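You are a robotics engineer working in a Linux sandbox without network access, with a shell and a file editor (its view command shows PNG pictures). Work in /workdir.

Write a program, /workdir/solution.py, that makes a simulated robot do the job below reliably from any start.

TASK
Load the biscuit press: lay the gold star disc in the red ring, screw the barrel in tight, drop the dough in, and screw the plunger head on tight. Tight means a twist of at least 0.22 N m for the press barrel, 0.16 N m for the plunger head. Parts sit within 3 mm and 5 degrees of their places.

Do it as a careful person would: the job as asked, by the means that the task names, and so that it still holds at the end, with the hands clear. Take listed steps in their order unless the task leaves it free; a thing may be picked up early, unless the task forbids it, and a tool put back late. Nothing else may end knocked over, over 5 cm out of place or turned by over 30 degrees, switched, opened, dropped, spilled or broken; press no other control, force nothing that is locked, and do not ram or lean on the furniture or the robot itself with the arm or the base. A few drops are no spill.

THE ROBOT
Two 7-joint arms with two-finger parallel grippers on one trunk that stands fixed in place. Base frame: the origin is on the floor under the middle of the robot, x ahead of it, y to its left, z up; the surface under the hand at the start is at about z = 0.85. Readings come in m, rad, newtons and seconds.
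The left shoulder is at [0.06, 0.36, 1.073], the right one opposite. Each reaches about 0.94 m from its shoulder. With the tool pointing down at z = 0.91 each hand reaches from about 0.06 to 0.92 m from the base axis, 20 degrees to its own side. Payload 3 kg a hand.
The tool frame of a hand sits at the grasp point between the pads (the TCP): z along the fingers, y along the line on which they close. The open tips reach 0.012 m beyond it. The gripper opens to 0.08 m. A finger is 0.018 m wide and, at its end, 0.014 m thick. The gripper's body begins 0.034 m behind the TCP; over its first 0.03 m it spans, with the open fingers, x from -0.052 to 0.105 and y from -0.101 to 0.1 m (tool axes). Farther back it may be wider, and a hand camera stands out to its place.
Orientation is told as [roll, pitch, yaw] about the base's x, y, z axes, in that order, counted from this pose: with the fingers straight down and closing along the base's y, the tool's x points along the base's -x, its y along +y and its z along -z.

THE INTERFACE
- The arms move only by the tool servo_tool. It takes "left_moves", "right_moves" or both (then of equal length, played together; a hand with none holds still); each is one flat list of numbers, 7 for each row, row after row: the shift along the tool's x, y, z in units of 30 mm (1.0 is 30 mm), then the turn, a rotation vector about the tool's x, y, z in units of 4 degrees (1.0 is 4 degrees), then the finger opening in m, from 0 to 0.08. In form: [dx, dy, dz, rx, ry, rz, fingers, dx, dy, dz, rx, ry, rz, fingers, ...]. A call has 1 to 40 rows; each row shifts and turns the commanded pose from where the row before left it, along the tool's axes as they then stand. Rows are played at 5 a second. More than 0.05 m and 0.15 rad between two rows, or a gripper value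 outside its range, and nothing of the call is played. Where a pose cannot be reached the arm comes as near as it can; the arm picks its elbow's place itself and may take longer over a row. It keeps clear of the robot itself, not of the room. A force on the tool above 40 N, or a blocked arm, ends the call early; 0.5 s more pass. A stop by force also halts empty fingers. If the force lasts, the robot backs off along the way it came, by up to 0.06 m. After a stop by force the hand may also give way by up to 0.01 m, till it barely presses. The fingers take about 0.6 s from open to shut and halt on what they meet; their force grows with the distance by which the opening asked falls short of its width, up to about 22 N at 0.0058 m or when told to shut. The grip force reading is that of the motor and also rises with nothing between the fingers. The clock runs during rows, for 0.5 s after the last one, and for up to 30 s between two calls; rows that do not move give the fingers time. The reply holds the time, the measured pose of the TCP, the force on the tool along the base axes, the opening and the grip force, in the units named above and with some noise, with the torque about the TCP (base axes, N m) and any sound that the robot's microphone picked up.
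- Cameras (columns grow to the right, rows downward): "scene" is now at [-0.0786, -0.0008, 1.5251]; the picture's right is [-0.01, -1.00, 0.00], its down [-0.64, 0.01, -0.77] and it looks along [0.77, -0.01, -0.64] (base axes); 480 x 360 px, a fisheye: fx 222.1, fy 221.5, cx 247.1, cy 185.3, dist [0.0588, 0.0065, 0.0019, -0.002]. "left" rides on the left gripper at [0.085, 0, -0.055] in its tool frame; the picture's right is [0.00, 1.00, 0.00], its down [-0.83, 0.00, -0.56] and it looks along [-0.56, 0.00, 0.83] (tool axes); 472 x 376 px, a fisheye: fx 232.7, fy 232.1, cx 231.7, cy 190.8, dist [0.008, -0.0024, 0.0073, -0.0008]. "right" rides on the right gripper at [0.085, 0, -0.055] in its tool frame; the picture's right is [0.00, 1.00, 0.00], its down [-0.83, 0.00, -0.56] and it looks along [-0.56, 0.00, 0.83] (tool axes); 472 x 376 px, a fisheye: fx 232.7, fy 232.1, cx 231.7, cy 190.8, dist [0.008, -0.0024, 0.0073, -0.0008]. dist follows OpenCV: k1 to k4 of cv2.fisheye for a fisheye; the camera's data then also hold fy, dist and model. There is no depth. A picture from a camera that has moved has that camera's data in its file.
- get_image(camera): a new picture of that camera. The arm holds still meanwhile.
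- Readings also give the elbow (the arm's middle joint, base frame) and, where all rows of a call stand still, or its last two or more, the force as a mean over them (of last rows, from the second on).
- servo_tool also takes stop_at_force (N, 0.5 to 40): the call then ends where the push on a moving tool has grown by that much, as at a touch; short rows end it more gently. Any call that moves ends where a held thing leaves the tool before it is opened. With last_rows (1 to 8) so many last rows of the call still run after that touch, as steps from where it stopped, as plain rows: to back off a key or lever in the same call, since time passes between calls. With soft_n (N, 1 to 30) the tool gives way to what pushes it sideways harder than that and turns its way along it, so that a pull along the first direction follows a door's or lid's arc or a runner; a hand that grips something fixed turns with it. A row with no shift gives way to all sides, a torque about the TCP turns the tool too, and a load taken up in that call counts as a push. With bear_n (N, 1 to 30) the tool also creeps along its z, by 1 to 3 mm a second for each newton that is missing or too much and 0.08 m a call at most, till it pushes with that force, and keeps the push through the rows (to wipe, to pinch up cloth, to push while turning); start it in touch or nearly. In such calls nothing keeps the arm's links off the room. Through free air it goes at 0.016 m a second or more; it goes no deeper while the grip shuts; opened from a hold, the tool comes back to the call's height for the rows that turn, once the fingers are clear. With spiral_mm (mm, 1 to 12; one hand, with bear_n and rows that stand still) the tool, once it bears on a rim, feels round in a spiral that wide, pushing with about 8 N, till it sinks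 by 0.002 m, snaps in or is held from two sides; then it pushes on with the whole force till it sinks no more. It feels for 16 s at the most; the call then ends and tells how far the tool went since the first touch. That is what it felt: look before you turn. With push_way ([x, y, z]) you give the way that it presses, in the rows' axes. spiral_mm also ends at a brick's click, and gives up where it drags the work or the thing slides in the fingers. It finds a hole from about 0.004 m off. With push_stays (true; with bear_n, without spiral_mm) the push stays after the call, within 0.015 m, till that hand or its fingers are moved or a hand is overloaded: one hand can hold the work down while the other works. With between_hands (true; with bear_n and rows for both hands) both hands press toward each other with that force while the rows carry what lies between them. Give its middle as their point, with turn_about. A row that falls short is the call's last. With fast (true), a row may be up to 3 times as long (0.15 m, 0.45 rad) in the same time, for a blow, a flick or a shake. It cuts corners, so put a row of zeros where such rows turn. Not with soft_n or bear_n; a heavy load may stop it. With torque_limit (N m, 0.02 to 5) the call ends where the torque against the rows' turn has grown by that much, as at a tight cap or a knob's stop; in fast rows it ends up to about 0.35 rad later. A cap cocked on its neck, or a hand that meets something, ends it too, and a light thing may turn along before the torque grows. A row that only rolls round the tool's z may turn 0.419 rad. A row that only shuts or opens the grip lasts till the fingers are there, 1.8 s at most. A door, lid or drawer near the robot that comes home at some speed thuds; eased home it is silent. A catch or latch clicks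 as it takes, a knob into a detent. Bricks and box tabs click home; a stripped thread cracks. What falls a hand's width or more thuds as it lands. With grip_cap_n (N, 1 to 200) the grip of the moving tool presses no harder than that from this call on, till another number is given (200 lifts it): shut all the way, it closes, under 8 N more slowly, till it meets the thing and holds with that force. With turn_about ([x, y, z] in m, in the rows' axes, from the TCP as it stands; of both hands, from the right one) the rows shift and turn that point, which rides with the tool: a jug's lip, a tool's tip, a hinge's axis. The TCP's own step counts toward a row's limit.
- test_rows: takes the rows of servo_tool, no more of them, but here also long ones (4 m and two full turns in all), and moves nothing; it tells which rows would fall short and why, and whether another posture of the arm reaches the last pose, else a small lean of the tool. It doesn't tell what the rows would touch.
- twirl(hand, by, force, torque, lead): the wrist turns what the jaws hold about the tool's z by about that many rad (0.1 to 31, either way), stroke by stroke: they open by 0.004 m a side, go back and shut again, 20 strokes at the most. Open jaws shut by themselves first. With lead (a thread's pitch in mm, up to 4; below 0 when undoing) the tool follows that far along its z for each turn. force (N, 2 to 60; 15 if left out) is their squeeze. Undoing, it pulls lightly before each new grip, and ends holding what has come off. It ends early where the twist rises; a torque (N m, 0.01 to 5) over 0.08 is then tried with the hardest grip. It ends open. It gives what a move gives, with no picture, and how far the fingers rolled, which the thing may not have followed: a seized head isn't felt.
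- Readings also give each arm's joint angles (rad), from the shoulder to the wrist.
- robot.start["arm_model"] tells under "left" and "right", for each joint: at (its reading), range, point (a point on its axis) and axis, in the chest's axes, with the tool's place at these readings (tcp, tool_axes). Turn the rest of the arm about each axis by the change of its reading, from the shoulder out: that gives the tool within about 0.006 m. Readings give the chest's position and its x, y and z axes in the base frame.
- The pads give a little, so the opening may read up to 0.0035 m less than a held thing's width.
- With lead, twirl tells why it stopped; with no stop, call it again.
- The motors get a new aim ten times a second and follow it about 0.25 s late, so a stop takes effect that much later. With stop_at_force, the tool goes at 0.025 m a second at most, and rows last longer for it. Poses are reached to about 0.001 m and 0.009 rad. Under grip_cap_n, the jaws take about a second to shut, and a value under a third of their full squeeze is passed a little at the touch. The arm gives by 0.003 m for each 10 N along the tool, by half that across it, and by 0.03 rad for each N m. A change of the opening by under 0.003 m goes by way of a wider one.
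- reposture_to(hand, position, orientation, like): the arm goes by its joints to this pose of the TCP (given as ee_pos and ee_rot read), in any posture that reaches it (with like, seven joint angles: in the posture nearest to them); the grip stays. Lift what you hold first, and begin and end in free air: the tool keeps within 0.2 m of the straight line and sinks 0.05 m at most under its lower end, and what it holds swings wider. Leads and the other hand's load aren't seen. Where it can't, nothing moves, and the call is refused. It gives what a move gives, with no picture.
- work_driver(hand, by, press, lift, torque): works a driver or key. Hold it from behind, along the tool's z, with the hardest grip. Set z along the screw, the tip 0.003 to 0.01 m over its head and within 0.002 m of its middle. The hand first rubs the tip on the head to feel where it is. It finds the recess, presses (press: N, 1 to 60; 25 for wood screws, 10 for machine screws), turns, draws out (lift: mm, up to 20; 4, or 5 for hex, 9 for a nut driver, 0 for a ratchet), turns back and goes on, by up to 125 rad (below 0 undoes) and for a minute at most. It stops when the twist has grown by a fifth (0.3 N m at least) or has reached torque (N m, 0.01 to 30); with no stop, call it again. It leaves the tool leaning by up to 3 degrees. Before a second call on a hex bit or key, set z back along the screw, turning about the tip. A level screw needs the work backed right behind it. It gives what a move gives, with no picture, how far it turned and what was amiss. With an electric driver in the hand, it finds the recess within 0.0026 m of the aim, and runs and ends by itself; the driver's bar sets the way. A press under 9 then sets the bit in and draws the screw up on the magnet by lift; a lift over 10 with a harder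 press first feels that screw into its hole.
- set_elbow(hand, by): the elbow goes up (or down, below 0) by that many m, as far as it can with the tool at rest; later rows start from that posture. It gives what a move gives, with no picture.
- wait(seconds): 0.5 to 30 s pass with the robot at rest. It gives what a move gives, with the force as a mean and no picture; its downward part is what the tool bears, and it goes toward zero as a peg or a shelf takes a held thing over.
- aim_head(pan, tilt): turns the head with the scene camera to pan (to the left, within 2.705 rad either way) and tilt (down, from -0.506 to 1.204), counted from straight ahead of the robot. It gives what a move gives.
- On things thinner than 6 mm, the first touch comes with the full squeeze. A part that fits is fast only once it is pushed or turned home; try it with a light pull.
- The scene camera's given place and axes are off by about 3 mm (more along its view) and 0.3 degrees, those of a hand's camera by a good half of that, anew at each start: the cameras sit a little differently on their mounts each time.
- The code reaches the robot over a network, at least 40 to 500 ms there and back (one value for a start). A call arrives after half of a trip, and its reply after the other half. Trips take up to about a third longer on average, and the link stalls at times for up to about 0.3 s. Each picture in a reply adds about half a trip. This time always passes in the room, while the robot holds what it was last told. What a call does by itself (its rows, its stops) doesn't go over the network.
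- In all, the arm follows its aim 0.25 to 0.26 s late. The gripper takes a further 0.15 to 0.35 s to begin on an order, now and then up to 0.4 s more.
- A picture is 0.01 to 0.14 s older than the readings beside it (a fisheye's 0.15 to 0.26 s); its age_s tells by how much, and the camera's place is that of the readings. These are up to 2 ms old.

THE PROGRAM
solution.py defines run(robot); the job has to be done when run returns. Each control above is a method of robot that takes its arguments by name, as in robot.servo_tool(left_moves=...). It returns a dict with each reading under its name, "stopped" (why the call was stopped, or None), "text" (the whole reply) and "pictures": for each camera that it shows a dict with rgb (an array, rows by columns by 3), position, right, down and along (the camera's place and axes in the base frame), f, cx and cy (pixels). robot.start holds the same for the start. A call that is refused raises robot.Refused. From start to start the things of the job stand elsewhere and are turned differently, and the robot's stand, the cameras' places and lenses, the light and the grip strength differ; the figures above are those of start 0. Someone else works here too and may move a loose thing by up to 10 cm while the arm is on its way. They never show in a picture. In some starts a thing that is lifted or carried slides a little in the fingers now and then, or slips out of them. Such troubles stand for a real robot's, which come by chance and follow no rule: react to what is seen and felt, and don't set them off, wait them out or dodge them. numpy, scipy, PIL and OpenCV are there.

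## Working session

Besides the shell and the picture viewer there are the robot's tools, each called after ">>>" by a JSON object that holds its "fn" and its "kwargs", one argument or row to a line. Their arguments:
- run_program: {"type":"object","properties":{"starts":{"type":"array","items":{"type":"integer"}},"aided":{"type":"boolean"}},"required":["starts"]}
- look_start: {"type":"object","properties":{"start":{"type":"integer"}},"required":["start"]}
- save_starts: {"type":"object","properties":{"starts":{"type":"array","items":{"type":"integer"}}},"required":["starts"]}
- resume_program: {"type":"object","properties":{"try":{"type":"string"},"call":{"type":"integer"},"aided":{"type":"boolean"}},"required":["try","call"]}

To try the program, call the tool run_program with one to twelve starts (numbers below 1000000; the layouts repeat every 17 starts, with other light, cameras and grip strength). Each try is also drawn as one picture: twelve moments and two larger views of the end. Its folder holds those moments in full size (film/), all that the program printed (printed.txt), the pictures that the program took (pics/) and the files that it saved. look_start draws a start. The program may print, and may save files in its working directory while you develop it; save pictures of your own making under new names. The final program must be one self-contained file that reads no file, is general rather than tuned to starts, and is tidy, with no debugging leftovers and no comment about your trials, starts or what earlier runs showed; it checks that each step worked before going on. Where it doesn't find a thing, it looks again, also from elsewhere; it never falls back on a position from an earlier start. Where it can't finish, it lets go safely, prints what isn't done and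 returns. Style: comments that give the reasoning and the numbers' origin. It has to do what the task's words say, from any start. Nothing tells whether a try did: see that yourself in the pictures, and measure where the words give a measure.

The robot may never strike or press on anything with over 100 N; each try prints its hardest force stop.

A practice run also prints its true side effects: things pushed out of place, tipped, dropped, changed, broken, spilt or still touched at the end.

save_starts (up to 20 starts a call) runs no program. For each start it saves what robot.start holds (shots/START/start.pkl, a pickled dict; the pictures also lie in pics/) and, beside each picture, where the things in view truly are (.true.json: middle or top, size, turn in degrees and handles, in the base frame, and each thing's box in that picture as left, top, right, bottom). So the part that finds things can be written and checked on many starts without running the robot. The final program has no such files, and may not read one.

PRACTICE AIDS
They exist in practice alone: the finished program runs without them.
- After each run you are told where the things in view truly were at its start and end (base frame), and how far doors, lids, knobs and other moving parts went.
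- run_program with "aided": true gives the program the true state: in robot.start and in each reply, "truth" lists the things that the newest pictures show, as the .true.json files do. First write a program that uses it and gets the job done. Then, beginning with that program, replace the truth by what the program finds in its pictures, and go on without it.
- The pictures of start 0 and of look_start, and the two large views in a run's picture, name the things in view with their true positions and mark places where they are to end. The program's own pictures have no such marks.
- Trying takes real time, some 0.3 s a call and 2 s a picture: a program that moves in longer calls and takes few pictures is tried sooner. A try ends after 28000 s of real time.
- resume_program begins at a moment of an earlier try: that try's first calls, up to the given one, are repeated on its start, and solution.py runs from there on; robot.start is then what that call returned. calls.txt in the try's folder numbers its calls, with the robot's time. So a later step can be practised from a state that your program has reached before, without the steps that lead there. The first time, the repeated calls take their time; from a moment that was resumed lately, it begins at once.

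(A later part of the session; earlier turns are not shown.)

```bash
cd /workdir; cat src/a_base.py src/b_vision.py
```

```text
"""Load a biscuit press: disc into the ring, barrel in, dough in, plunger head on.

The hand cameras find the parts by fitting models of them, made of tubes, to the edges in the
pictures. One hand works at a time. The press stays on the table, whose friction takes up the
twist while the hand bears down on the part that it screws in. Whenever a check fails, the table
is surveyed afresh and the work goes on from what is then seen.

A hand's pose is [x, y, z, roll, pitch, yaw], with the yaw counted on past half a turn, because
the wrist has ends. A part's place is a 4 x 4 frame at the middle of its foot, z up its axis.
"""
from collections import namedtuple
from functools import partial
from itertools import product

import cv2
import numpy as np
from scipy import ndimage
from scipy.spatial.transform import Rotation

UP = np.array([0.0, 0.0, 1.0])
HEADINGS = np.radians(np.arange(0, 360, 7.5))

# From the robot's description.
DOWN = np.diag([-1.0, 1.0, -1.0])   # the tool's axes with the fingers straight down
TABLE_Z = 0.85
TIP = 0.012                         # the fingertips reach this far beyond the TCP
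PALM = 0.034                        # the gripper's body begins this far behind it
OPEN = 0.08

# The parts' sizes in m, measured on the parts.
RADIUS = {"ring": 0.033, "disc": 0.0275, "barrel": 0.0275, "dough": 0.021, "head": 0.033}
HEIGHT = {"ring": 0.027, "disc": 0.003, "barrel": 0.110, "dough": 0.070, "head": 0.105}

# Their looks, as tubes that end a little short where an edge is rounded or chamfered. A tube's
# edges are sought in the picture channel that it names; one without a channel only hides things.
GREY, RED, YELLOW = range(3)
Tube = namedtuple("Tube", "start end radius bore channel")
SHAPES = {
    "ring": [Tube((0, 0, 0.001), (0, 0, 0.0275), 0.0327, 0.0295, RED)],
    "disc": [Tube((0, 0, 0.0005), (0, 0, 0.0033), 0.0271, 0, YELLOW)],
    "barrel": [Tube((0, 0, 0.0015), (0, 0, 0.110), 0.0276, 0.0251, GREY),
               Tube((0, 0, 0.050), (0, 0, 0.088), 0.029, 0, GREY)],           # fluted grip
    "dough": [Tube((0, 0, 0.003), (0, 0, 0.0675), 0.0208, 0, YELLOW)],
    "head": [Tube((0, 0, 0.0012), (0, 0, 0.018), 0.0325, 0, RED),             # cap
             Tube((0, 0, 0.020), (0, 0, 0.091), 0.004, 0, None),              # rod
             Tube((-0.029, 0, 0.099), (0.029, 0, 0.099), 0.0065, 0, RED)],    # handle
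}
# The disc stand, round the star disc's post: the other two discs, and its board, 0.01 m thick.
STAND = [Tube((-0.072, 0, 0.022), (-0.072, 0, 0.025), 0.0275, 0, None),
         Tube((0.072, 0, 0.022), (0.072, 0, 0.025), 0.0275, 0, None),
         Tube((-0.09, 0, -0.022), (0.09, 0, -0.022), 0.032, 0, None)]
# How a fallen part lies: its foot's height and its tilt. The head rests on its cap and handle.
LYING = {"barrel": (0.028, np.pi / 2), "dough": (0.021, np.pi / 2), "head": (0.0364, 1.873)}

POST_TOP = TABLE_Z + 0.022          # where a disc lies on the stand
LEDGE = TABLE_Z + 0.012             # where it lies in the ring
CLUTTER_TOP = TABLE_Z + 0.062       # the mixing bowl, the tallest thing near that is no part

# Both threads are right-handed. They meet with the upper part 3 mm inside the lower one, and are
# home after three turns.
BASE = {"disc": "ring", "barrel": "ring", "dough": "barrel", "head": "barrel"}
LEAD_IN = 0.003
PITCH = 0.003
HOME = {"barrel": LEDGE + 0.003, "head": LEDGE + 0.101}     # the height of the foot when tight


class Trouble(Exception):
    """A step went wrong in a way that a fresh look and a new attempt may mend."""


def best(options):
    """Of tuples that begin with a mark, the one with the highest."""
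    return max(options, key=lambda option: option[0])


def unit(vectors):
    return vectors / (np.linalg.norm(vectors, axis=-1, keepdims=True) + 1e-12)


def wrap(angle, period=2 * np.pi):
    return (angle + period / 2) % period - period / 2


def turn(rotvec):
    return Rotation.from_rotvec(rotvec).as_matrix()


def frame(origin, axes=np.eye(3)):
    matrix = np.eye(4)
    matrix[:3, :3], matrix[:3, 3] = axes, origin
    return matrix


def transform(matrix, points):
    return np.asarray(points) @ matrix[:3, :3].T + matrix[:3, 3]


def tool_frame(pose):
    return frame(pose[:3], Rotation.from_euler("xyz", pose[3:]).as_matrix() @ DOWN)


def make_pose(xy, z, yaw, pitch=0.0):
    return np.array([xy[0], xy[1], z, 0.0, pitch, yaw])


def raised(pose, z):
    return np.r_[pose[:2], z, pose[3:]]


def shifted(pose, offset):
    return np.r_[pose[:3] + offset, pose[3:]]


def standing(xy, z=TABLE_Z, yaw=0.0):
    return frame([xy[0], xy[1], z], turn(yaw * UP))


def lying(name, xy, yaw):
    """The place of a fallen part with its middle over xy, its top towards yaw and its x level."""
    height, angle = LYING[name]
    axes = Rotation.from_euler("ZYZ", [yaw, angle, np.pi / 2]).as_matrix()
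    return frame(np.r_[xy - axes[:2, 2] * HEIGHT[name] / 2, TABLE_Z + height], axes)


def heading(vector):
    return np.arctan2(vector[1], vector[0])


def tilt(place):
    return np.arccos(np.clip(place[2, 2], -1, 1))


def fallen(place):
    return tilt(place) > np.pi / 4


def apart(place, other):
    """The distance between two places, seen from above."""
    return np.linalg.norm((place - other)[:2, 3])


def circle(name, angles):
    """Points round a part's foot, in its own frame."""
    return RADIUS[name] * np.column_stack([np.cos(angles), np.sin(angles), 0 * angles])


def tubes_at(shape, place):
    """The tubes of a shape in the base frame."""
    return [tube._replace(start=transform(place, tube.start), end=transform(place, tube.end))
            for tube in shape]


def top_of(tube):
    level = np.linalg.norm(unit(tube.end - tube.start)[:2])
    return max(tube.start[2], tube.end[2]) + tube.radius * level


def distance_aside(points, tube):
    """How far points lie beside a tube, seen from above."""
    axis, offsets = (tube.end - tube.start)[:2], points[..., :2] - tube.start[:2]
    along = np.clip(offsets @ axis / (axis @ axis + 1e-12), 0, 1)
    return np.linalg.norm(offsets - along[..., None] * axis, axis=-1) - tube.radius


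# ---------------------------------------------------------------------------------------------
# Pictures

class View:
    """A picture from a hand camera, with what is needed to find points of the room in it."""

    def __init__(self, picture, tool, opening, mount):
        """tool: the hand's frame; mount: the camera's true frame within its given one."""
        axes = np.column_stack([unit(np.array(picture[key])) for key in ("right", "down", "along")])
        self.given = frame(picture["position"], axes)
        self.camera = self.given @ mount
        self.focal = np.array([picture["f"], picture["fy"]])
        self.centre = np.array([picture["cx"], picture["cy"]])
        self.dist = picture["dist"]
        self.tool = tool
        # Each finger, a little stouter than it is: the pad, and the link out to the body.
        self.fingers = []
        for side in (-1, 1):
            pad, knuckle = side * (opening / 2 + 0.008), side * (opening / 2 + 0.022)
            finger = [Tube((0, pad, TIP), (0, pad, -0.012), 0.012, 0, None),
                      Tube((0, pad, -0.005), (0, knuckle, -0.04), 0.013, 0, None)]
            self.fingers += tubes_at(finger, tool)
        # The gripper's grey body fills the bottom of every picture and so gives the colour
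        # cast; the picture's median gives the exposure.
        rgb = cv2.GaussianBlur(picture["rgb"].astype(np.float32), (0, 0), 0.8)
        rows, columns = rgb.shape[:2]
        body = np.median(rgb[-12:-2, columns // 3:-columns // 3].reshape(-1, 3), axis=0) + 1
        rgb *= body[1] / body
        rgb /= np.median(rgb[:2 * rows // 3, columns // 5:-columns // 5, 1]) + 1
        red, green, blue = cv2.split(rgb)
        self.rgb = rgb
        self.channels = {GREY: (red + green + blue) / 3, RED: red - green, YELLOW: green - blue}
        self.hue = np.log((rgb[..., :2] + 0.045) / (rgb[..., 1:] + 0.045))

    @property
    def eye(self):
        return self.camera[:3, 3]

    def project(self, points):
        """Pixels of points of the room, by OpenCV's fisheye model."""
        local = (points - self.eye) @ self.camera[:3, :3]
        off_axis = np.hypot(local[..., 0], local[..., 1]) + 1e-12
        angle = np.arctan2(off_axis, local[..., 2])
        bent = angle * np.polyval([*self.dist[::-1], 1.0], angle ** 2)
        return self.centre + self.focal * local[..., :2] * (bent / off_axis)[..., None]

    def shows(self, points, pixels):
        """Which points lie in the lens's image circle (1.02 rad) and clear of the hand's body."""
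        rows, columns = self.rgb.shape[:2]
        inside = ((pixels > 4) & (pixels < [columns - 5, rows - 5])).all(axis=-1)
        inside &= np.linalg.norm((pixels - self.centre) / self.focal, axis=-1) < 1.02
        rays = (points - self.eye) @ self.tool[:3, :3]
        return inside & (rays[..., 2] > -0.40 * rays[..., 0])

    def likeness(self, colour):
        """A picture of how like a colour of COLOURS each pixel is, from 0 to 1."""
        hue, spread = COLOURS[colour]
        return np.exp(-0.5 * (((self.hue - hue) / spread) ** 4).sum(axis=-1)).astype(np.float32)


# log(red / green) and log(green / blue) of the parts, and how far these may stray: as far as the
# nearest other colours allow (the wooden stand, the orange disc, the olive floor).
COLOURS = {"red": ((0.85, 0.03), (0.45, 0.17)),
           "gold": ((0.24, 0.88), (0.14, 0.27)),
           "tan": ((0.125, 0.38), (0.06, 0.11)),
           "wood": ((0.40, 0.45), (0.22, 0.17))}


def sample(image, pixels):
    pixels = pixels.astype(np.float32)
    return cv2.remap(image, pixels[..., 0], pixels[..., 1], cv2.INTER_LINEAR,
                     borderMode=cv2.BORDER_REPLICATE)


def hidden(points, eye, tubes, margin):
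    """Which points lie behind the wall of one of the tubes, thickened by the margin."""
    behind = np.zeros(points.shape[:-1], bool)
    for tube in tubes:
        length = np.linalg.norm(tube.end - tube.start)
        axis = (tube.end - tube.start) / length
        offset, ray = points - tube.start, eye - points
        height, climb = offset @ axis, ray @ axis + 1e-12
        # The stretch of the ray between the tube's two ends, and its distances from the axis.
        first, last = np.clip(np.sort([(-margin - height) / climb,
                                       (length + margin - height) / climb], axis=0), 0, 1)
        offset, ray = offset - height[..., None] * axis, ray - climb[..., None] * axis
        nearest = np.clip(-(offset * ray).sum(-1) / ((ray * ray).sum(-1) + 1e-12), first, last)
        out = [np.linalg.norm(offset + t[..., None] * ray, axis=-1) for t in (nearest, first, last)]
        behind |= ((last > first) & (out[0] < tube.radius + margin)
                   & (np.maximum(out[1], out[2]) > tube.bore - margin))
    return behind


# ---------------------------------------------------------------------------------------------
# Fitting parts to edges

Outline = namedtuple("Outline", "points tangents outwards channel")


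def outlines(tube, eye):
    """The edges that a tube shows to an eye: its silhouette and, on the steel one, its bore."""
    length = np.linalg.norm(tube.end - tube.start)
    axis = (tube.end - tube.start) / length
    height = (eye - tube.start) @ axis
    aside = eye - tube.start - height * axis
    toward = unit(aside + 1e-9)
    across = np.cross(axis, toward)
    grazing = np.arccos(min(1.0, tube.radius / (np.linalg.norm(aside) + 1e-9)))
    angles = np.linspace(-np.pi, np.pi, int(2 * np.pi * tube.radius / 0.003), endpoint=False)
    radial = np.outer(np.cos(angles), toward) + np.outer(np.sin(angles), across)
    around = np.cross(axis, radial)
    pieces, found = [], []
    for centre, face_seen in ((tube.start, height < 0), (tube.end, height > length)):
        # An end's circle is silhouette where just one of its face and the wall is seen.
        edge = (np.abs(angles) < grazing) != face_seen
        pieces.append((centre + tube.radius * radial[edge], around[edge], radial[edge]))
        if face_seen and tube.channel == GREY and tube.bore:
            found.append(Outline(centre + tube.bore * radial, around, radial, GREY))
    steps = np.arange(0.003, length - 0.002, 0.004)
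    for angle in (-grazing, grazing) if grazing > 0 else ():
        out = np.cos(angle) * toward + np.sin(angle) * across
        line = tube.start + tube.radius * out + np.outer(steps, axis)
        pieces.append((line, np.tile(axis, (len(steps), 1)), np.tile(out, (len(steps), 1))))
    silhouette = [np.vstack(column) for column in zip(*pieces)]
    # Steel takes the colour of what it mirrors, so any change counts at its silhouette.
    return found + [Outline(*silhouette, None if tube.channel == GREY else tube.channel)]


def seek_edges(view, outline, reach):
    """Searches across an outline for the picture's edges, as far as reach (m) or 2 pixels.

    Gives for each point the edge's offset (pixels), its strength (1 is a clear edge), and the
    gradient of that offset for a shift of the point in the room.
    """
    points = outline.points
    pixels = view.project(points)
    slopes = np.stack([view.project(points + 1e-4 * e) - pixels for e in np.eye(3)], -1) / 1e-4
    along = np.einsum("nij,nj->ni", slopes, outline.tangents)
    normals = unit(along[:, ::-1] * [1, -1])
    gradients = np.einsum("ni,nij->nj", normals, slopes)
    sign = np.where((gradients * outline.outwards).sum(-1) < 0, -1.0, 1.0)[:, None]
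    normals, gradients = normals * sign, gradients * sign
    span = np.maximum(2.0, reach * np.linalg.norm(gradients, axis=1))[:, None]
    steps = 0.5 * np.arange(-int(2 * span.max()) - 3, int(2 * span.max()) + 4)
    spots = pixels[:, None] + steps[None, :, None] * normals[:, None]
    if outline.channel is None:
        line = sample(view.rgb, spots)
        rise = np.linalg.norm(line[:, 4:] - line[:, :-4], axis=-1) / np.sqrt(3)
    else:
        # Outwards a part's colour falls, while the barrel's dark bore gives way to its rim.
        line = sample(view.channels[outline.channel], spots)
        rise = (line[:, 4:] - line[:, :-4]) * (1 if outline.channel == GREY else -1)
    steps = steps[2:-2]
    crests = (rise[:, 1:-1] >= rise[:, :-2]) & (rise[:, 1:-1] >= rise[:, 2:])
    nearness = np.clip(1.2 - (steps[1:-1] / span) ** 2, 0, 1)
    merit = crests * np.sqrt(np.maximum(rise[:, 1:-1], 0)) * nearness
    chosen, rows = merit.argmax(axis=1) + 1, np.arange(len(points))
    before, top, after = (rise[rows, chosen + k] for k in (-1, 0, 1))
    offsets = steps[chosen] + 0.25 * (after - before) / np.maximum(2 * top - before - after, 1e-6)
    strengths = np.where(merit.max(axis=1) > 0, top / 0.10, 0)
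    return np.clip(offsets, -span[:, 0] - 1, span[:, 0] + 1), strengths, gradients


def measure(view, tubes, screens, reach):
    """Seeks every edge of the tubes that the view shows, with the screens standing in the way.

    Gives the points, their offsets, clearness (0 to 1), weights and gradients, and the share of
    the edges that is in sight.
    """
    columns, total = [(np.zeros((0, 3)), *np.zeros((3, 0)), np.zeros((0, 3)))], 0
    for tube in (tube for tube in tubes if tube.channel is not None):
        others = [other for other in tubes + screens + view.fingers if other is not tube]
        for outline in outlines(tube, view.eye):
            total += len(outline.points)
            seen = view.shows(outline.points, view.project(outline.points))
            seen &= ~hidden(outline.points, view.eye, others, 0.0007)
            if seen.any():
                outline = Outline(*(column[seen] for column in outline[:3]), outline.channel)
                offsets, strengths, gradients = seek_edges(view, outline, reach)
                weights = np.full(len(offsets), 0.25 if outline.channel is None else 1.0)
                columns.append((outline.points, offsets, np.clip(strengths, 0, 1) ** 2, weights,
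                                gradients))
    columns = [np.concatenate(column) for column in zip(*columns)]
    return *columns, len(columns[0]) / total


Fit = namedtuple("Fit", "shift support in_sight mount")


def fit(views, tubes, screens, about, spread, reach=0.008, mount_spread=np.zeros(6)):
    """Shifts and turns tubes as one body till their edges lie on those in the pictures.

    spread is how far they may be off, in m and rad along and about the axes of the frame about.
    With a mount_spread the camera's seat on the hand is solved for too. The support is the
    share of the edges in sight that the pictures confirm.
    """
    scale = np.r_[spread, mount_spread]
    cameras = [view.camera for view in views]
    solution = np.zeros(12)

    def motion(six):
        return frame(six[:3], turn(six[3:]))

    def levers(points, gradients, origin):
        torque = np.cross(points - origin[:3, 3], gradients)
        return np.hstack([gradients @ origin[:3, :3], torque @ origin[:3, :3]])

    for width in (reach, reach, reach / 2, 0.002, 0.001):
        moved = about @ motion(solution[:6])
        shift = moved @ np.linalg.inv(about)
        rows, in_sight = [], 0.0
        for view, camera in zip(views, cameras):
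            view.camera = camera @ motion(solution[6:])
            points, offsets, clear, weights, gradients, share = measure(
                view, tubes_at(tubes, shift), screens, width)
            jacobian = np.hstack([levers(points, gradients, moved),
                                  -levers(points, gradients, view.camera)])
            rows.append((jacobian, offsets, clear, weights, np.linalg.norm(gradients, axis=1)))
            in_sight = max(in_sight, share)
            view.camera = camera
        jacobian, offsets, clear, weights, pixels_per_m = map(np.concatenate, zip(*rows))
        # Reweighted least squares, in units of the spreads. Edges are good to about a pixel.
        wanted, jacobian = offsets + jacobian @ solution, jacobian * scale
        misses, tolerance = offsets, np.maximum(0.8, 0.4 * width * pixels_per_m)
        for _ in range(5):
            trust = clear * weights / (1 + (misses / tolerance) ** 2)
            scaled = np.linalg.solve((jacobian.T * trust) @ jacobian + np.eye(12),
                                     (jacobian.T * trust) @ wanted)
            misses = wanted - jacobian @ scaled
        solution = scaled * scale
    confirmed = clear * (np.abs(misses) < np.maximum(1.0, 0.001 * pixels_per_m))
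    return Fit(about @ motion(solution[:6]) @ np.linalg.inv(about),
               confirmed @ weights / (weights.sum() + 1e-9), in_sight, motion(solution[6:]))


# ---------------------------------------------------------------------------------------------
# Searching the table

# The cells of the table that either hand can reach.
CELL = 0.002
GRID = np.stack(np.meshgrid(np.arange(0.34, 1.0, CELL), np.arange(-0.56, 0.56, CELL),
                            indexing="ij"), axis=-1)


def band(inner, outer):
    return lambda x, y: (inner <= np.hypot(x, y)) & (np.hypot(x, y) <= outer)


def bar(centre, length, width):
    return lambda x, y: (np.abs(x - centre) <= length / 2) & (np.abs(y) <= width / 2)


# Level slices through a part, standing and fallen: height, shape and weight. The part's colour
# must fill those of positive weight and be missing from the others.
COLOUR = {"ring": "red", "head": "red", "dough": "tan", "disc": "gold"}
STANDING_SLICES = {
    "ring": [(0.026, band(0.028, 0.033), 0.6), (0.008, band(0.025, 0.032), 0.4),
             (0.027, band(0.037, 0.043), -0.5)],
    "head": [(0.018, band(0.010, 0.030), 0.5), (0.099, band(0, 0.006), 0.5),
             (0.018, band(0.037, 0.043), -0.3)],
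    "dough": [(0.066, band(0, 0.018), 0.6), (0.015, band(0, 0.018), 0.4),
              (0.070, band(0.025, 0.031), -0.8)],
    "disc": [(0.003, band(0.014, 0.025), 1.0), (0.003, band(0.030, 0.036), -0.8)],
}
FALLEN_SLICES = {
    "head": [(0.008, bar(0.044, 0.008, 0.054), 0.5), (0.060, bar(-0.033, 0.010, 0.032), 0.5),
             (0.010, bar(0.016, 0.024, 0.060), -0.3)],
    "dough": [(0.021, bar(0, 0.062, 0.034), 1.0)],
}


def cells_at(z):
    return np.dstack([GRID, np.full(GRID.shape[:2], z)])


def overhead(view, image, z):
    """An image laid out on GRID at the height z, and which cells of it the view shows."""
    points = cells_at(z)
    pixels = view.project(points)
    return sample(image, pixels), view.shows(points, pixels)


def mean_over(layer, shape, yaw=0.0):
    """For each cell, a layer's mean over a shape round it, turned by the yaw."""
    x, y = CELL * np.mgrid[-35:36, -35:36]
    kernel = shape(x * np.cos(yaw) + y * np.sin(yaw), y * np.cos(yaw) - x * np.sin(yaw))
    return cv2.filter2D(layer.astype(np.float32), -1, kernel / kernel.sum())


def colour_scores(view, name, slices, foot, yaws):
    """For each yaw and cell, how well the part's colour fits the slices (about 1 at best)."""
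    likeness, scores = view.likeness(COLOUR[name]), 0.0
    for height, shape, weight in slices:
        layer, shown = overhead(view, likeness, foot + height)
        layer = np.where(shown, layer, weight < 0)
        scores += weight * np.stack([mean_over(layer, shape, yaw) for yaw in yaws])
    return scores


def standing_barrel_score(view, foot):
    """The barrel is grey on grey: only its rim stands out, lighter than the bore all round."""
    layer, shown = overhead(view, view.channels[GREY], foot + HEIGHT["barrel"])
    score = 0.0
    for angle in HEADINGS[::2]:
        way = np.array([np.cos(angle), np.sin(angle)]) / CELL
        bore, rim, beyond = (np.roll(layer, np.round(-radius * way).astype(int), (0, 1))
                             for radius in (0.0215, 0.0265, 0.032))
        score += (np.clip((rim - bore) / 0.12, -1, 1)
                  + 0.5 * np.clip((rim - beyond) / 0.12, -0.3, 1)) / 36
    return score * (mean_over(shown, band(0, 0.032)) > 0.99)


def fallen_barrel_score(view, yaw):
    """A fallen barrel shows edges along both sides and across both ends, but few in between."""
    radius, length, grey = RADIUS["barrel"], HEIGHT["barrel"], view.channels[GREY]
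    axis = np.array([np.cos(yaw), np.sin(yaw), 0.0])
    middles = cells_at(TABLE_Z + radius)[::2, ::2]

    def edge(outwards, across):
        points = middles + radius * outwards
        before, after = (view.project(points + step * across) for step in (-0.003, 0.003))
        contrast = np.minimum(np.abs(sample(grey, before) - sample(grey, after)) / 0.15, 1)
        return cv2.resize(contrast * view.shows(points, before), GRID.shape[1::-1])

    side = unit(np.cross(axis, view.eye - middles))
    sides = np.sqrt(edge(side, side) * edge(-side, side))
    hoops = np.mean([edge(turn(angle * axis) @ UP, axis) for angle in (-0.9, 0, 0.9)], axis=0)
    foot, top = (mean_over(hoops, bar(end * length / 2, 0.004, 0.004), yaw) for end in (-1, 1))
    return (0.8 * mean_over(sides, bar(0, length, 0.004), yaw) + 0.5 * np.sqrt(np.abs(foot * top))
            - 0.8 * mean_over(hoops, bar(0, 0.7 * length, 0.004), yaw))


def upside_down(views, place):
    """Whether the barrel's ends are swapped: its lower half is plain, and its upper one banded."""
    banding = 0.0
    for view in views:
        facing = heading(transform(np.linalg.inv(place), view.eye))
        rim = circle("barrel", facing + np.linspace(-0.9, 0.9, 25))
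        wall = transform(place, rim + np.linspace(0.015, 0.095, 41)[:, None, None] * UP)
        pixels = view.project(wall)
        grey = sample(view.channels[GREY], pixels)
        change = (np.abs(grey[2:] - grey[:-2]) * view.shows(wall, pixels)[1:-1]).mean(axis=1)
        banding += change[20:].sum() - change[:19].sum()
    return banding < 0


def peaks(scores):
    """Where the scores of the views peak: the four best as (score, yaw's index, xy).

    Only the two best views count, since the part may be hidden in the others. A score of 0.6
    still lets it pass with a third of it in glare or shadow.
    """
    by_yaw = np.sort(scores, axis=0)[-2:].mean(axis=0)
    score = by_yaw.max(axis=0)
    cells = np.argwhere((score == ndimage.maximum_filter(score, size=15)) & (score > 0.6))
    return sorted(((score[i, j], by_yaw[:, i, j].argmax(), GRID[i, j]) for i, j in cells),
                  key=lambda peak: -peak[0])[:4]


def standing_guesses(views, name, feet):
    """Places where a part may stand at one of these heights, each with its score."""
    for foot in feet:
        scores = [[standing_barrel_score(view, foot)] if name == "barrel" else
                  colour_scores(view, name, STANDING_SLICES[name], foot, [0.0]) for view in views]
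        for score, _, xy in peaks(scores):
            yaw = 0.0
            if name == "head":
                yaw = bar_heading(views, "red", np.r_[xy, foot + 0.099],
                                  np.arange(0.008, 0.028, 0.004), [0])
            yield score, standing(xy, foot, yaw)
    if name == "ring":      # With the disc in it, it shows more gold than red.
        for score, place in standing_guesses(views, "disc", [LEDGE]):
            yield score, standing(place[:2, 3])


def fallen_guesses(views, name):
    """Places where a part may lie, each with its score. Only the head's ends differ in outline."""
    yaws = HEADINGS[::2] if name == "head" else HEADINGS[HEADINGS < np.pi]
    scores = [[fallen_barrel_score(view, yaw) for yaw in yaws] if name == "barrel" else
              colour_scores(view, name, FALLEN_SLICES[name], TABLE_Z, yaws) for view in views]
    for score, index, xy in peaks(scores):
        yield score, lying(name, xy, yaws[index])


def bar_heading(views, colour, point, lengths, widths):
    """The heading along which a bar of a colour runs through a point."""
    headings = np.radians(np.arange(0, 180, 3))
    along, across = (v.ravel() for v in np.meshgrid(np.r_[lengths, -lengths], widths))
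    offsets = np.column_stack([along, across, 0 * along])
    points = np.stack([transform(standing(point, point[2], yaw), offsets) for yaw in headings])
    votes = sum(sample(view.likeness(colour), view.project(points)).mean(axis=1) for view in views)
    return headings[ndimage.gaussian_filter1d(votes, 1.5, mode="wrap").argmax()]


def free_table(views, tubes):
    """For each cell, the distance to the table's edge or to anything on it but the tubes.

    Bare steel is smooth and colourless. Its gleams lie elsewhere in each view, so a cell counts
    as taken only where half of the views that show it agree.
    """
    taken = shown_by = 0
    table = cells_at(TABLE_Z)[::2, ::2]
    for view in views:
        grey = np.log(view.channels[GREY] + 0.3)
        edges = np.hypot(cv2.Sobel(grey, -1, 1, 0), cv2.Sobel(grey, -1, 0, 1)) / 8 > 0.022
        coloured = view.hue[..., 1] > 0.12
        busy, shown = overhead(view, (edges | coloured).astype(np.float32), TABLE_Z)
        covered = hidden(table, view.eye, tubes + view.fingers, 0.008)
        shown &= ~covered.repeat(2, 0).repeat(2, 1)[:shown.shape[0], :shown.shape[1]]
        taken += shown & ndimage.binary_dilation(shown & (busy > 0.5), iterations=2)
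        shown_by += shown
    free = 2 * taken < shown_by
    for tube in tubes:
        free |= distance_aside(GRID, tube) < 0.014
    # Specks under 3 cm across are stains or shadows; smooth islands are the insides of things.
    blobs, _ = ndimage.label(~free)
    free |= np.bincount(blobs.ravel())[blobs] < 250
    islands, _ = ndimage.label(free)
    free = islands == np.bincount(islands[free]).argmax()
    return CELL * ndimage.distance_transform_edt(np.pad(free, 1))[1:-1, 1:-1]
```

```bash
cd /workdir; cat src/b2_scene.py src/c_motion.py
```

```text
# ---------------------------------------------------------------------------------------------
# What is known of the table

class Scene:
    """Where the parts are, as far as the pictures have told."""

    def __init__(self):
        self.places = {}        # the parts that are in the open
        self.inside = set()     # the disc and the dough, once they are in the press
        self.stand = []         # the disc stand with the other two discs, as tubes
        self.free = None        # for each cell of GRID, the bare table round it

    def tubes(self, names):
        return [tube for name in names for tube in tubes_at(SHAPES[name], self.places[name])]

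    def tubes_except(self, names):
        return self.tubes(name for name in self.places if name not in names) + self.stand

    def on_press(self, name):
        """Whether a part is in or on its base. Side by side they would be 4 cm apart or more."""
        if name in self.inside:
            return True
        if name not in self.places or BASE[name] not in self.places:
            return False
        return apart(self.places[name], self.places[BASE[name]]) < 0.015

    def press(self):
        return ["ring"] + [name for name in HOME if self.on_press(name)]

    def line_up(self, name, xy, foot, turned=0.0):
        """Notes where a part on the press now is, and with it the parts under it."""
        self.places[name] = standing(xy, foot, heading(self.places[name][:, 0]) + turned)
        if name != "ring":
            self.line_up(BASE[name], xy, HOME.get(BASE[name], TABLE_Z))

    def depth_in_clutter(self, points, margin):
        """How far points hang below the clutter's top, or 0 if they are the margin beside it."""
        cells = (points[:, :2] - GRID[0, 0]) / CELL
        room = ndimage.map_coordinates(self.free, cells.T, order=0)
        return np.maximum(CLUTTER_TOP - points[:, 2], 0) * (room < margin)

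    # Checks on one picture

    def follow(self, view, names):
        """Brings the place of parts that stand together up to date; tells if they are there.

        What stands on the table can only have slid; anything else may be higher, lower or aslant.
        """
        place = self.places[names[0]]
        loose = abs(place[2, 3] - TABLE_Z) > 1e-6 or names == ["disc"]
        spread = [0.005, 0.005, 0.003 * loose, 0.03 * loose, 0.03 * loose,
                  0.1 * ("head" in names or fallen(place))]
        found = fit([view], self.tubes(names), self.tubes_except(names), frame(place[:3, 3]),
                    spread)
        # A fallen barrel shows no light rim, and its sides mirror the table.
        if found.support < (0.3 if fallen(place) else 0.45) or found.in_sight < 0.1:
            return False
        for name in names:
            self.places[name] = found.shift @ self.places[name]
        return True

    def gone(self, view):
        """The tall parts and the ring that should be in plain sight, and aren't."""
        missing = []
        for name in sorted(set(self.places) - {"disc"}):
            found = fit([view], self.tubes([name]), self.tubes_except([name]), self.places[name],
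                        [0.003, 0.003, 0, 0, 0, 0])
            if found.in_sight > 0.5 and found.support < 0.3:
                missing.append(name)
        return missing

    def disc_lies_flat(self, view):
        """Whether a close view shows the disc on the ring's ledge, where it has 2 mm of play."""
        flat = standing(self.places["ring"][:2, 3], LEDGE)
        found = fit([view], tubes_at(SHAPES["disc"], flat), self.tubes(["ring"]), flat,
                    [0.002, 0.002, 0.0005, 0, 0, 0], reach=0.004)
        return found.support > 0.8 and apart(found.shift @ flat, flat) < 0.0035

    def hanging_disc(self, view):
        """The place of a disc that has one edge on the ring's rim, if the view shows such a one.

        With its other edge in the ledge's hole, it is 5 mm off the axis and tilts by 0.4 rad.
        """
        hanging = frame((0.005, 0, 0.021), turn((0, -0.4, 0)))
        guesses = [(1.0, standing(self.places["ring"][:2, 3], yaw=yaw) @ hanging)
                   for yaw in HEADINGS[::4]]
        merit, place = self.best_guess([view], "disc", guesses)
        return place if merit > 0.6 else None

    def star_is_covered(self, view):
        """From straight above, the star's hole shows the grey table, unless dough lies on it."""
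        across = np.linspace(-0.002, 0.002, 5)
        hole = transform(self.places["barrel"], [[(x, y, 0) for x in across] for y in across])
        (_, tan), (_, stray) = COLOURS["tan"]
        return np.median(sample(view.hue, view.project(hole))[..., 1]) > tan - 1.2 * stray

    # Surveying

    def best_guess(self, views, name, guesses):
        """The guess that the edges bear out best, as its merit (1 at best) and the fitted place."""
        options = [(0.0, None)]
        for score, place in guesses:
            if name != "disc" and any(apart(other, place) < 0.03 for other in self.places.values()):
                continue
            aslant = 0.05 * (name == "disc" or fallen(place))
            spread = [0.006, 0.006, 0.004, aslant, aslant, 0.2 * (name == "head" or fallen(place))]
            found = fit(views, tubes_at(SHAPES[name], place), self.tubes(self.places),
                        frame(transform(place, HEIGHT[name] / 2 * UP)), spread)
            options.append((score * found.support, found.shift @ place))
        return best(options)

    def search(self, views, name, feet):
        """Notes where a part stands at about one of these heights, or else where it lies.

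        A merit of 0.25 is half of the score borne out by half of the edges; twice that is sure.
        """
        merit, place = self.best_guess(views, name, standing_guesses(views, name, feet))
        if merit < 0.5 and name in LYING:
            lies = self.best_guess(views, name, fallen_guesses(views, name))
            merit, place = best([(merit, place), lies])
        if merit < 0.25:
            return
        # A part that is clearly higher than the table stands on something. But the ring is found
        # before the cameras' seats are known, and then heights may be off by twice as much.
        if abs(place[2, 3] - TABLE_Z) < 0.004 * (1 + (name == "ring")) and name != "disc":
            place[2, 3] = TABLE_Z
        if name == "barrel" and fallen(place) and upside_down(views, place):
            place = place @ frame(HEIGHT[name] * UP, np.diag([1, -1, -1]))
        self.places[name] = place

    def survey(self, views):
        """Finds all parts afresh, from the top of the press down; gives those that are missing."""
        places = self.places = {}

        def on_top(name):
            place = places.get(name)
            return place is not None and not fallen(place) and place[2, 3] > HOME[name] - 0.004

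        self.search(views, "head", [TABLE_Z, HOME["head"] + 0.005])
        if on_top("head"):
            places["barrel"] = standing(places["head"][:2, 3], HOME["barrel"])
        else:
            self.search(views, "barrel", [TABLE_Z, HOME["barrel"] + 0.005])
        if on_top("barrel"):
            places["ring"] = standing(places["barrel"][:2, 3])
            self.inside.add("disc")
        else:
            self.inside.clear()
            self.search(views, "ring", [TABLE_Z])
            self.search(views, "disc", [POST_TOP, LEDGE, TABLE_Z])
        if "dough" not in self.inside:
            self.search(views, "dough", [TABLE_Z])
        if "disc" in places and not self.on_press("disc"):
            post = places["disc"][:3, 3]
            if abs(post[2] - POST_TOP) < 0.005:
                yaw = bar_heading(views, "wood", post - 0.01 * UP, np.arange(0.03, 0.1, 0.005),
                                  np.arange(-0.028, 0.03, 0.008))
                self.stand = tubes_at(STAND, standing(post, TABLE_Z, yaw))
        self.free = free_table(views, self.tubes(set(places) - {"disc"}))
        return [name for name in SHAPES if name not in places and name not in self.inside]


# ---------------------------------------------------------------------------------------------
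# Moving an arm

WRIST_RANGE = np.array([-3.3, 1.8])     # of the last joint, about 0.3 rad short of its ends


class Arm:
    """One arm with its gripper and camera.

    Moves count from the measured pose, so each one also takes out what the one before missed.
    """

    def __init__(self, robot, side, readings):
        self.robot, self.side, self.readings = robot, side, readings
        self.sign = 1 if side == "left" else -1
        self.shoulder = np.add(readings["chest position"], [0.06, 0.36 * self.sign, 0])
        # Ahead of its own shoulder and 0.3 m over the table, it is out of the other hand's way.
        self.parking = make_pose((0.45, 0.40 * self.sign), 1.17, 0.0)
        self.first_posture = self.read("joint angles")
        self.jaws = OPEN
        self.mount = None       # the camera's true seat, once it has been measured

    def read(self, name):
        return np.array(self.readings[f"{self.side}_{name}"])

    @property
    def pose(self):
        """With the fingers down, the last joint's angle is about the yaw less the bearing."""
        pose = np.r_[self.read("ee_pos"), self.read("ee_rot")]
        rough = self.bearing(pose) + self.sign * self.read("joint angles")[6]
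        pose[5] = rough + wrap(pose[5] - rough)
        return pose

    @property
    def tool(self):
        return tool_frame(self.pose)

    def bearing(self, point):
        return heading(point[:2] - self.shoulder[:2])

    def yaw_range(self, point):
        """The yaws that the wrist allows over a point."""
        return np.sort(self.bearing(point) + self.sign * WRIST_RANGE)

    def yaws_at(self, point):
        return np.arange(*self.yaw_range(point), np.radians(10))

    def turn_in_hand(self):
        """How far the wrist can still turn clockwise."""
        return self.sign * self.read("joint angles")[6] - min(self.sign * WRIST_RANGE)

    def slack(self, pose):
        """How much farther the arm could stretch at a pose, with a centimetre kept in hand.

        By the arm's model the wrist lies 0.21 m behind the TCP and 0.088 m off the tool's axis,
        and at most 0.717 m from the shoulder.
        """
        x, y, z = transform(np.linalg.inv(tool_frame(pose)), self.shoulder)
        return 0.707 - np.hypot(np.hypot(x, y) - 0.088, z + 0.21)

    def within_reach(self, pose):
        """The pose, drawn in towards the shoulder if it lies too far out."""
        inwards = np.r_[unit(self.shoulder[:2] - pose[:2]), 0]
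        return shifted(pose, inwards * 1.2 * max(0.0, 0.005 - self.slack(pose)))

    def move(self, *poses, step=0.04, swing=0.13, rest=2, **options):
        """Goes straight from pose to pose, then rests; tells why it was stopped, if it was.

        step and swing are a row's length in m and rad. Two rows of rest outlast both the arm's
        lag and a picture's age.
        """
        path = [self.pose]
        for goal in poses:
            change = goal - path[-1]
            count = max(np.linalg.norm(change[:3]) / step, np.linalg.norm(change[3:]) / swing)
            path += list(np.linspace(path[-1], goal, int(np.ceil(count)) + 1)[1:])
        frames = [tool_frame(pose) for pose in path + path[-1:] * rest]
        rows = []
        for here, there in zip(frames, frames[1:]):
            shift = np.linalg.inv(here) @ there
            twist = Rotation.from_matrix(shift[:3, :3]).as_rotvec()
            rows.append([*shift[:3, 3] / 0.03, *twist / np.radians(4), self.jaws])
        for first in range(0, len(rows), 40):
            moves = {f"{self.side}_moves": np.ravel(rows[first:first + 40]).tolist()}
            self.readings.update(self.robot.servo_tool(**moves, **options))
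            if self.readings["stopped"]:
                return self.readings["stopped"]
        return None

    def go(self, *poses, **options):
        """A move that has to run to its end and arrive."""
        stopped = self.move(*poses, **options)
        if stopped or np.linalg.norm((self.pose - poses[-1])[:3]) > 0.02:
            raise Trouble(f"the {self.side} hand didn't get there ({stopped or 'fell short'})")

    def settle(self, pose, within):
        """Goes to a pose nearby, again and again till the arm's sag is taken out."""
        for _ in range(4):
            error = np.abs(self.pose - pose)
            if np.hypot(*error[:2]) < within and error[2] < 0.002 and error[3:].max() < 0.02:
                break
            self.go(pose, step=0.015, rest=1)

    def feel_down(self, pose, force=3.0):
        """Lowers the hand slowly towards a pose; tells whether something stopped it."""
        return self.move(pose, step=0.004, stop_at_force=force) is not None

    def twist(self, angle, press, swing, limit):
        """Turns the hand clockwise as it bears down; tells whether the twist rose to the limit."""
        stopped = self.move(self.pose - [0, 0, 0, 0, 0, angle], swing=swing, rest=0, bear_n=press,
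                            torque_limit=limit)
        return "torque grew" in (stopped or "")

    def ease_off(self):
        """Takes the push off, so that the hand doesn't spring forward when the jaws open."""
        self.move(rest=4, bear_n=1)

    def reset_elbow(self):
        """The elbow wanders as the hand goes about, which eats into the wrist's range."""
        if abs(self.read("joint angles")[2] - self.first_posture[2]) > 0.3:
            self.readings.update(self.robot.reposture_to(
                hand=self.side, position=self.read("ee_pos").tolist(),
                orientation=self.read("ee_rot").tolist(), like=self.first_posture.tolist()))

    def set_jaws(self, opening):
        self.jaws = min(opening, OPEN)
        self.move(rest=1)

    def look(self):
        picture = self.robot.get_image(camera=self.side)["pictures"][self.side]
        mount = np.eye(4) if self.mount is None else self.mount
        return View(picture, self.tool, self.read("gripper_width"), mount)


# ---------------------------------------------------------------------------------------------
# Keeping the hand clear of things

# Points on the hand's underside, in the tool's axes: the palm, the wrist, the camera, and the
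# arm's last joints, which may stand out to any side. The head's handle can't pass between points
# that are 1 cm apart.
BODY = np.array(
    [(x, y, -PALM) for x in np.linspace(-0.03, 0.03, 7) for y in np.linspace(-0.104, 0.104, 21)]
    + [(-0.055, y, z) for y in np.linspace(-0.03, 0.03, 7) for z in (-0.044, -0.08, -0.12)]
    + [(x, y, -0.049) for x in np.linspace(0.05, 0.111, 7) for y in np.linspace(-0.022, 0.022, 5)]
    + [(0.14 * np.cos(angle), 0.14 * np.sin(angle), -0.21) for angle in HEADINGS[::3]])


def finger_points(opening):
    return np.array([(x, side * (opening / 2 + out), z) for x in (-0.009, 0.009) for side in (-1, 1)
                     for out, z in ((0, TIP), (0.016, TIP), (0.025, -0.02))])


def hand_points(opening):
    return np.vstack([finger_points(opening), BODY])


def clearance(points, tubes):
    """The room left to points that come straight down to their places among the tubes.

    Heights are known better than places, so room above a thing counts double.
    """
    gaps = [np.maximum(distance_aside(points, tube), 2 * (points[:, 2] - top_of(tube))).min()
            for tube in tubes]
    return min(gaps, default=np.inf)


def passing_height(start, goal, points, tubes):
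    """The lowest height of the TCP at which points of the tool pass 2 cm over all on the way."""
    path = np.vstack([transform(tool_frame(raised(pose, 0)), points)
                      for pose in np.linspace(start, goal, 40)])
    z = CLUTTER_TOP + 0.01 - path[:, 2].min()
    for tube in tubes:
        near = path[distance_aside(path, tube) < 0.025]
        z = max(z, top_of(tube) + 0.02 - near[:, 2].min(initial=1.0))
    return z


def pose_holding(grip, foot, yaw):
    """The hand's pose that holds a part upright, with its foot at a point.

    grip is the part's place in the tool's frame.
    """
    x, y, z = DOWN @ grip[:3, 2]
    pose = np.array([0, 0, 0, np.arctan2(y, z), -np.arcsin(x), yaw])
    return shifted(pose, foot - transform(tool_frame(pose), grip[:3, 3]))
```

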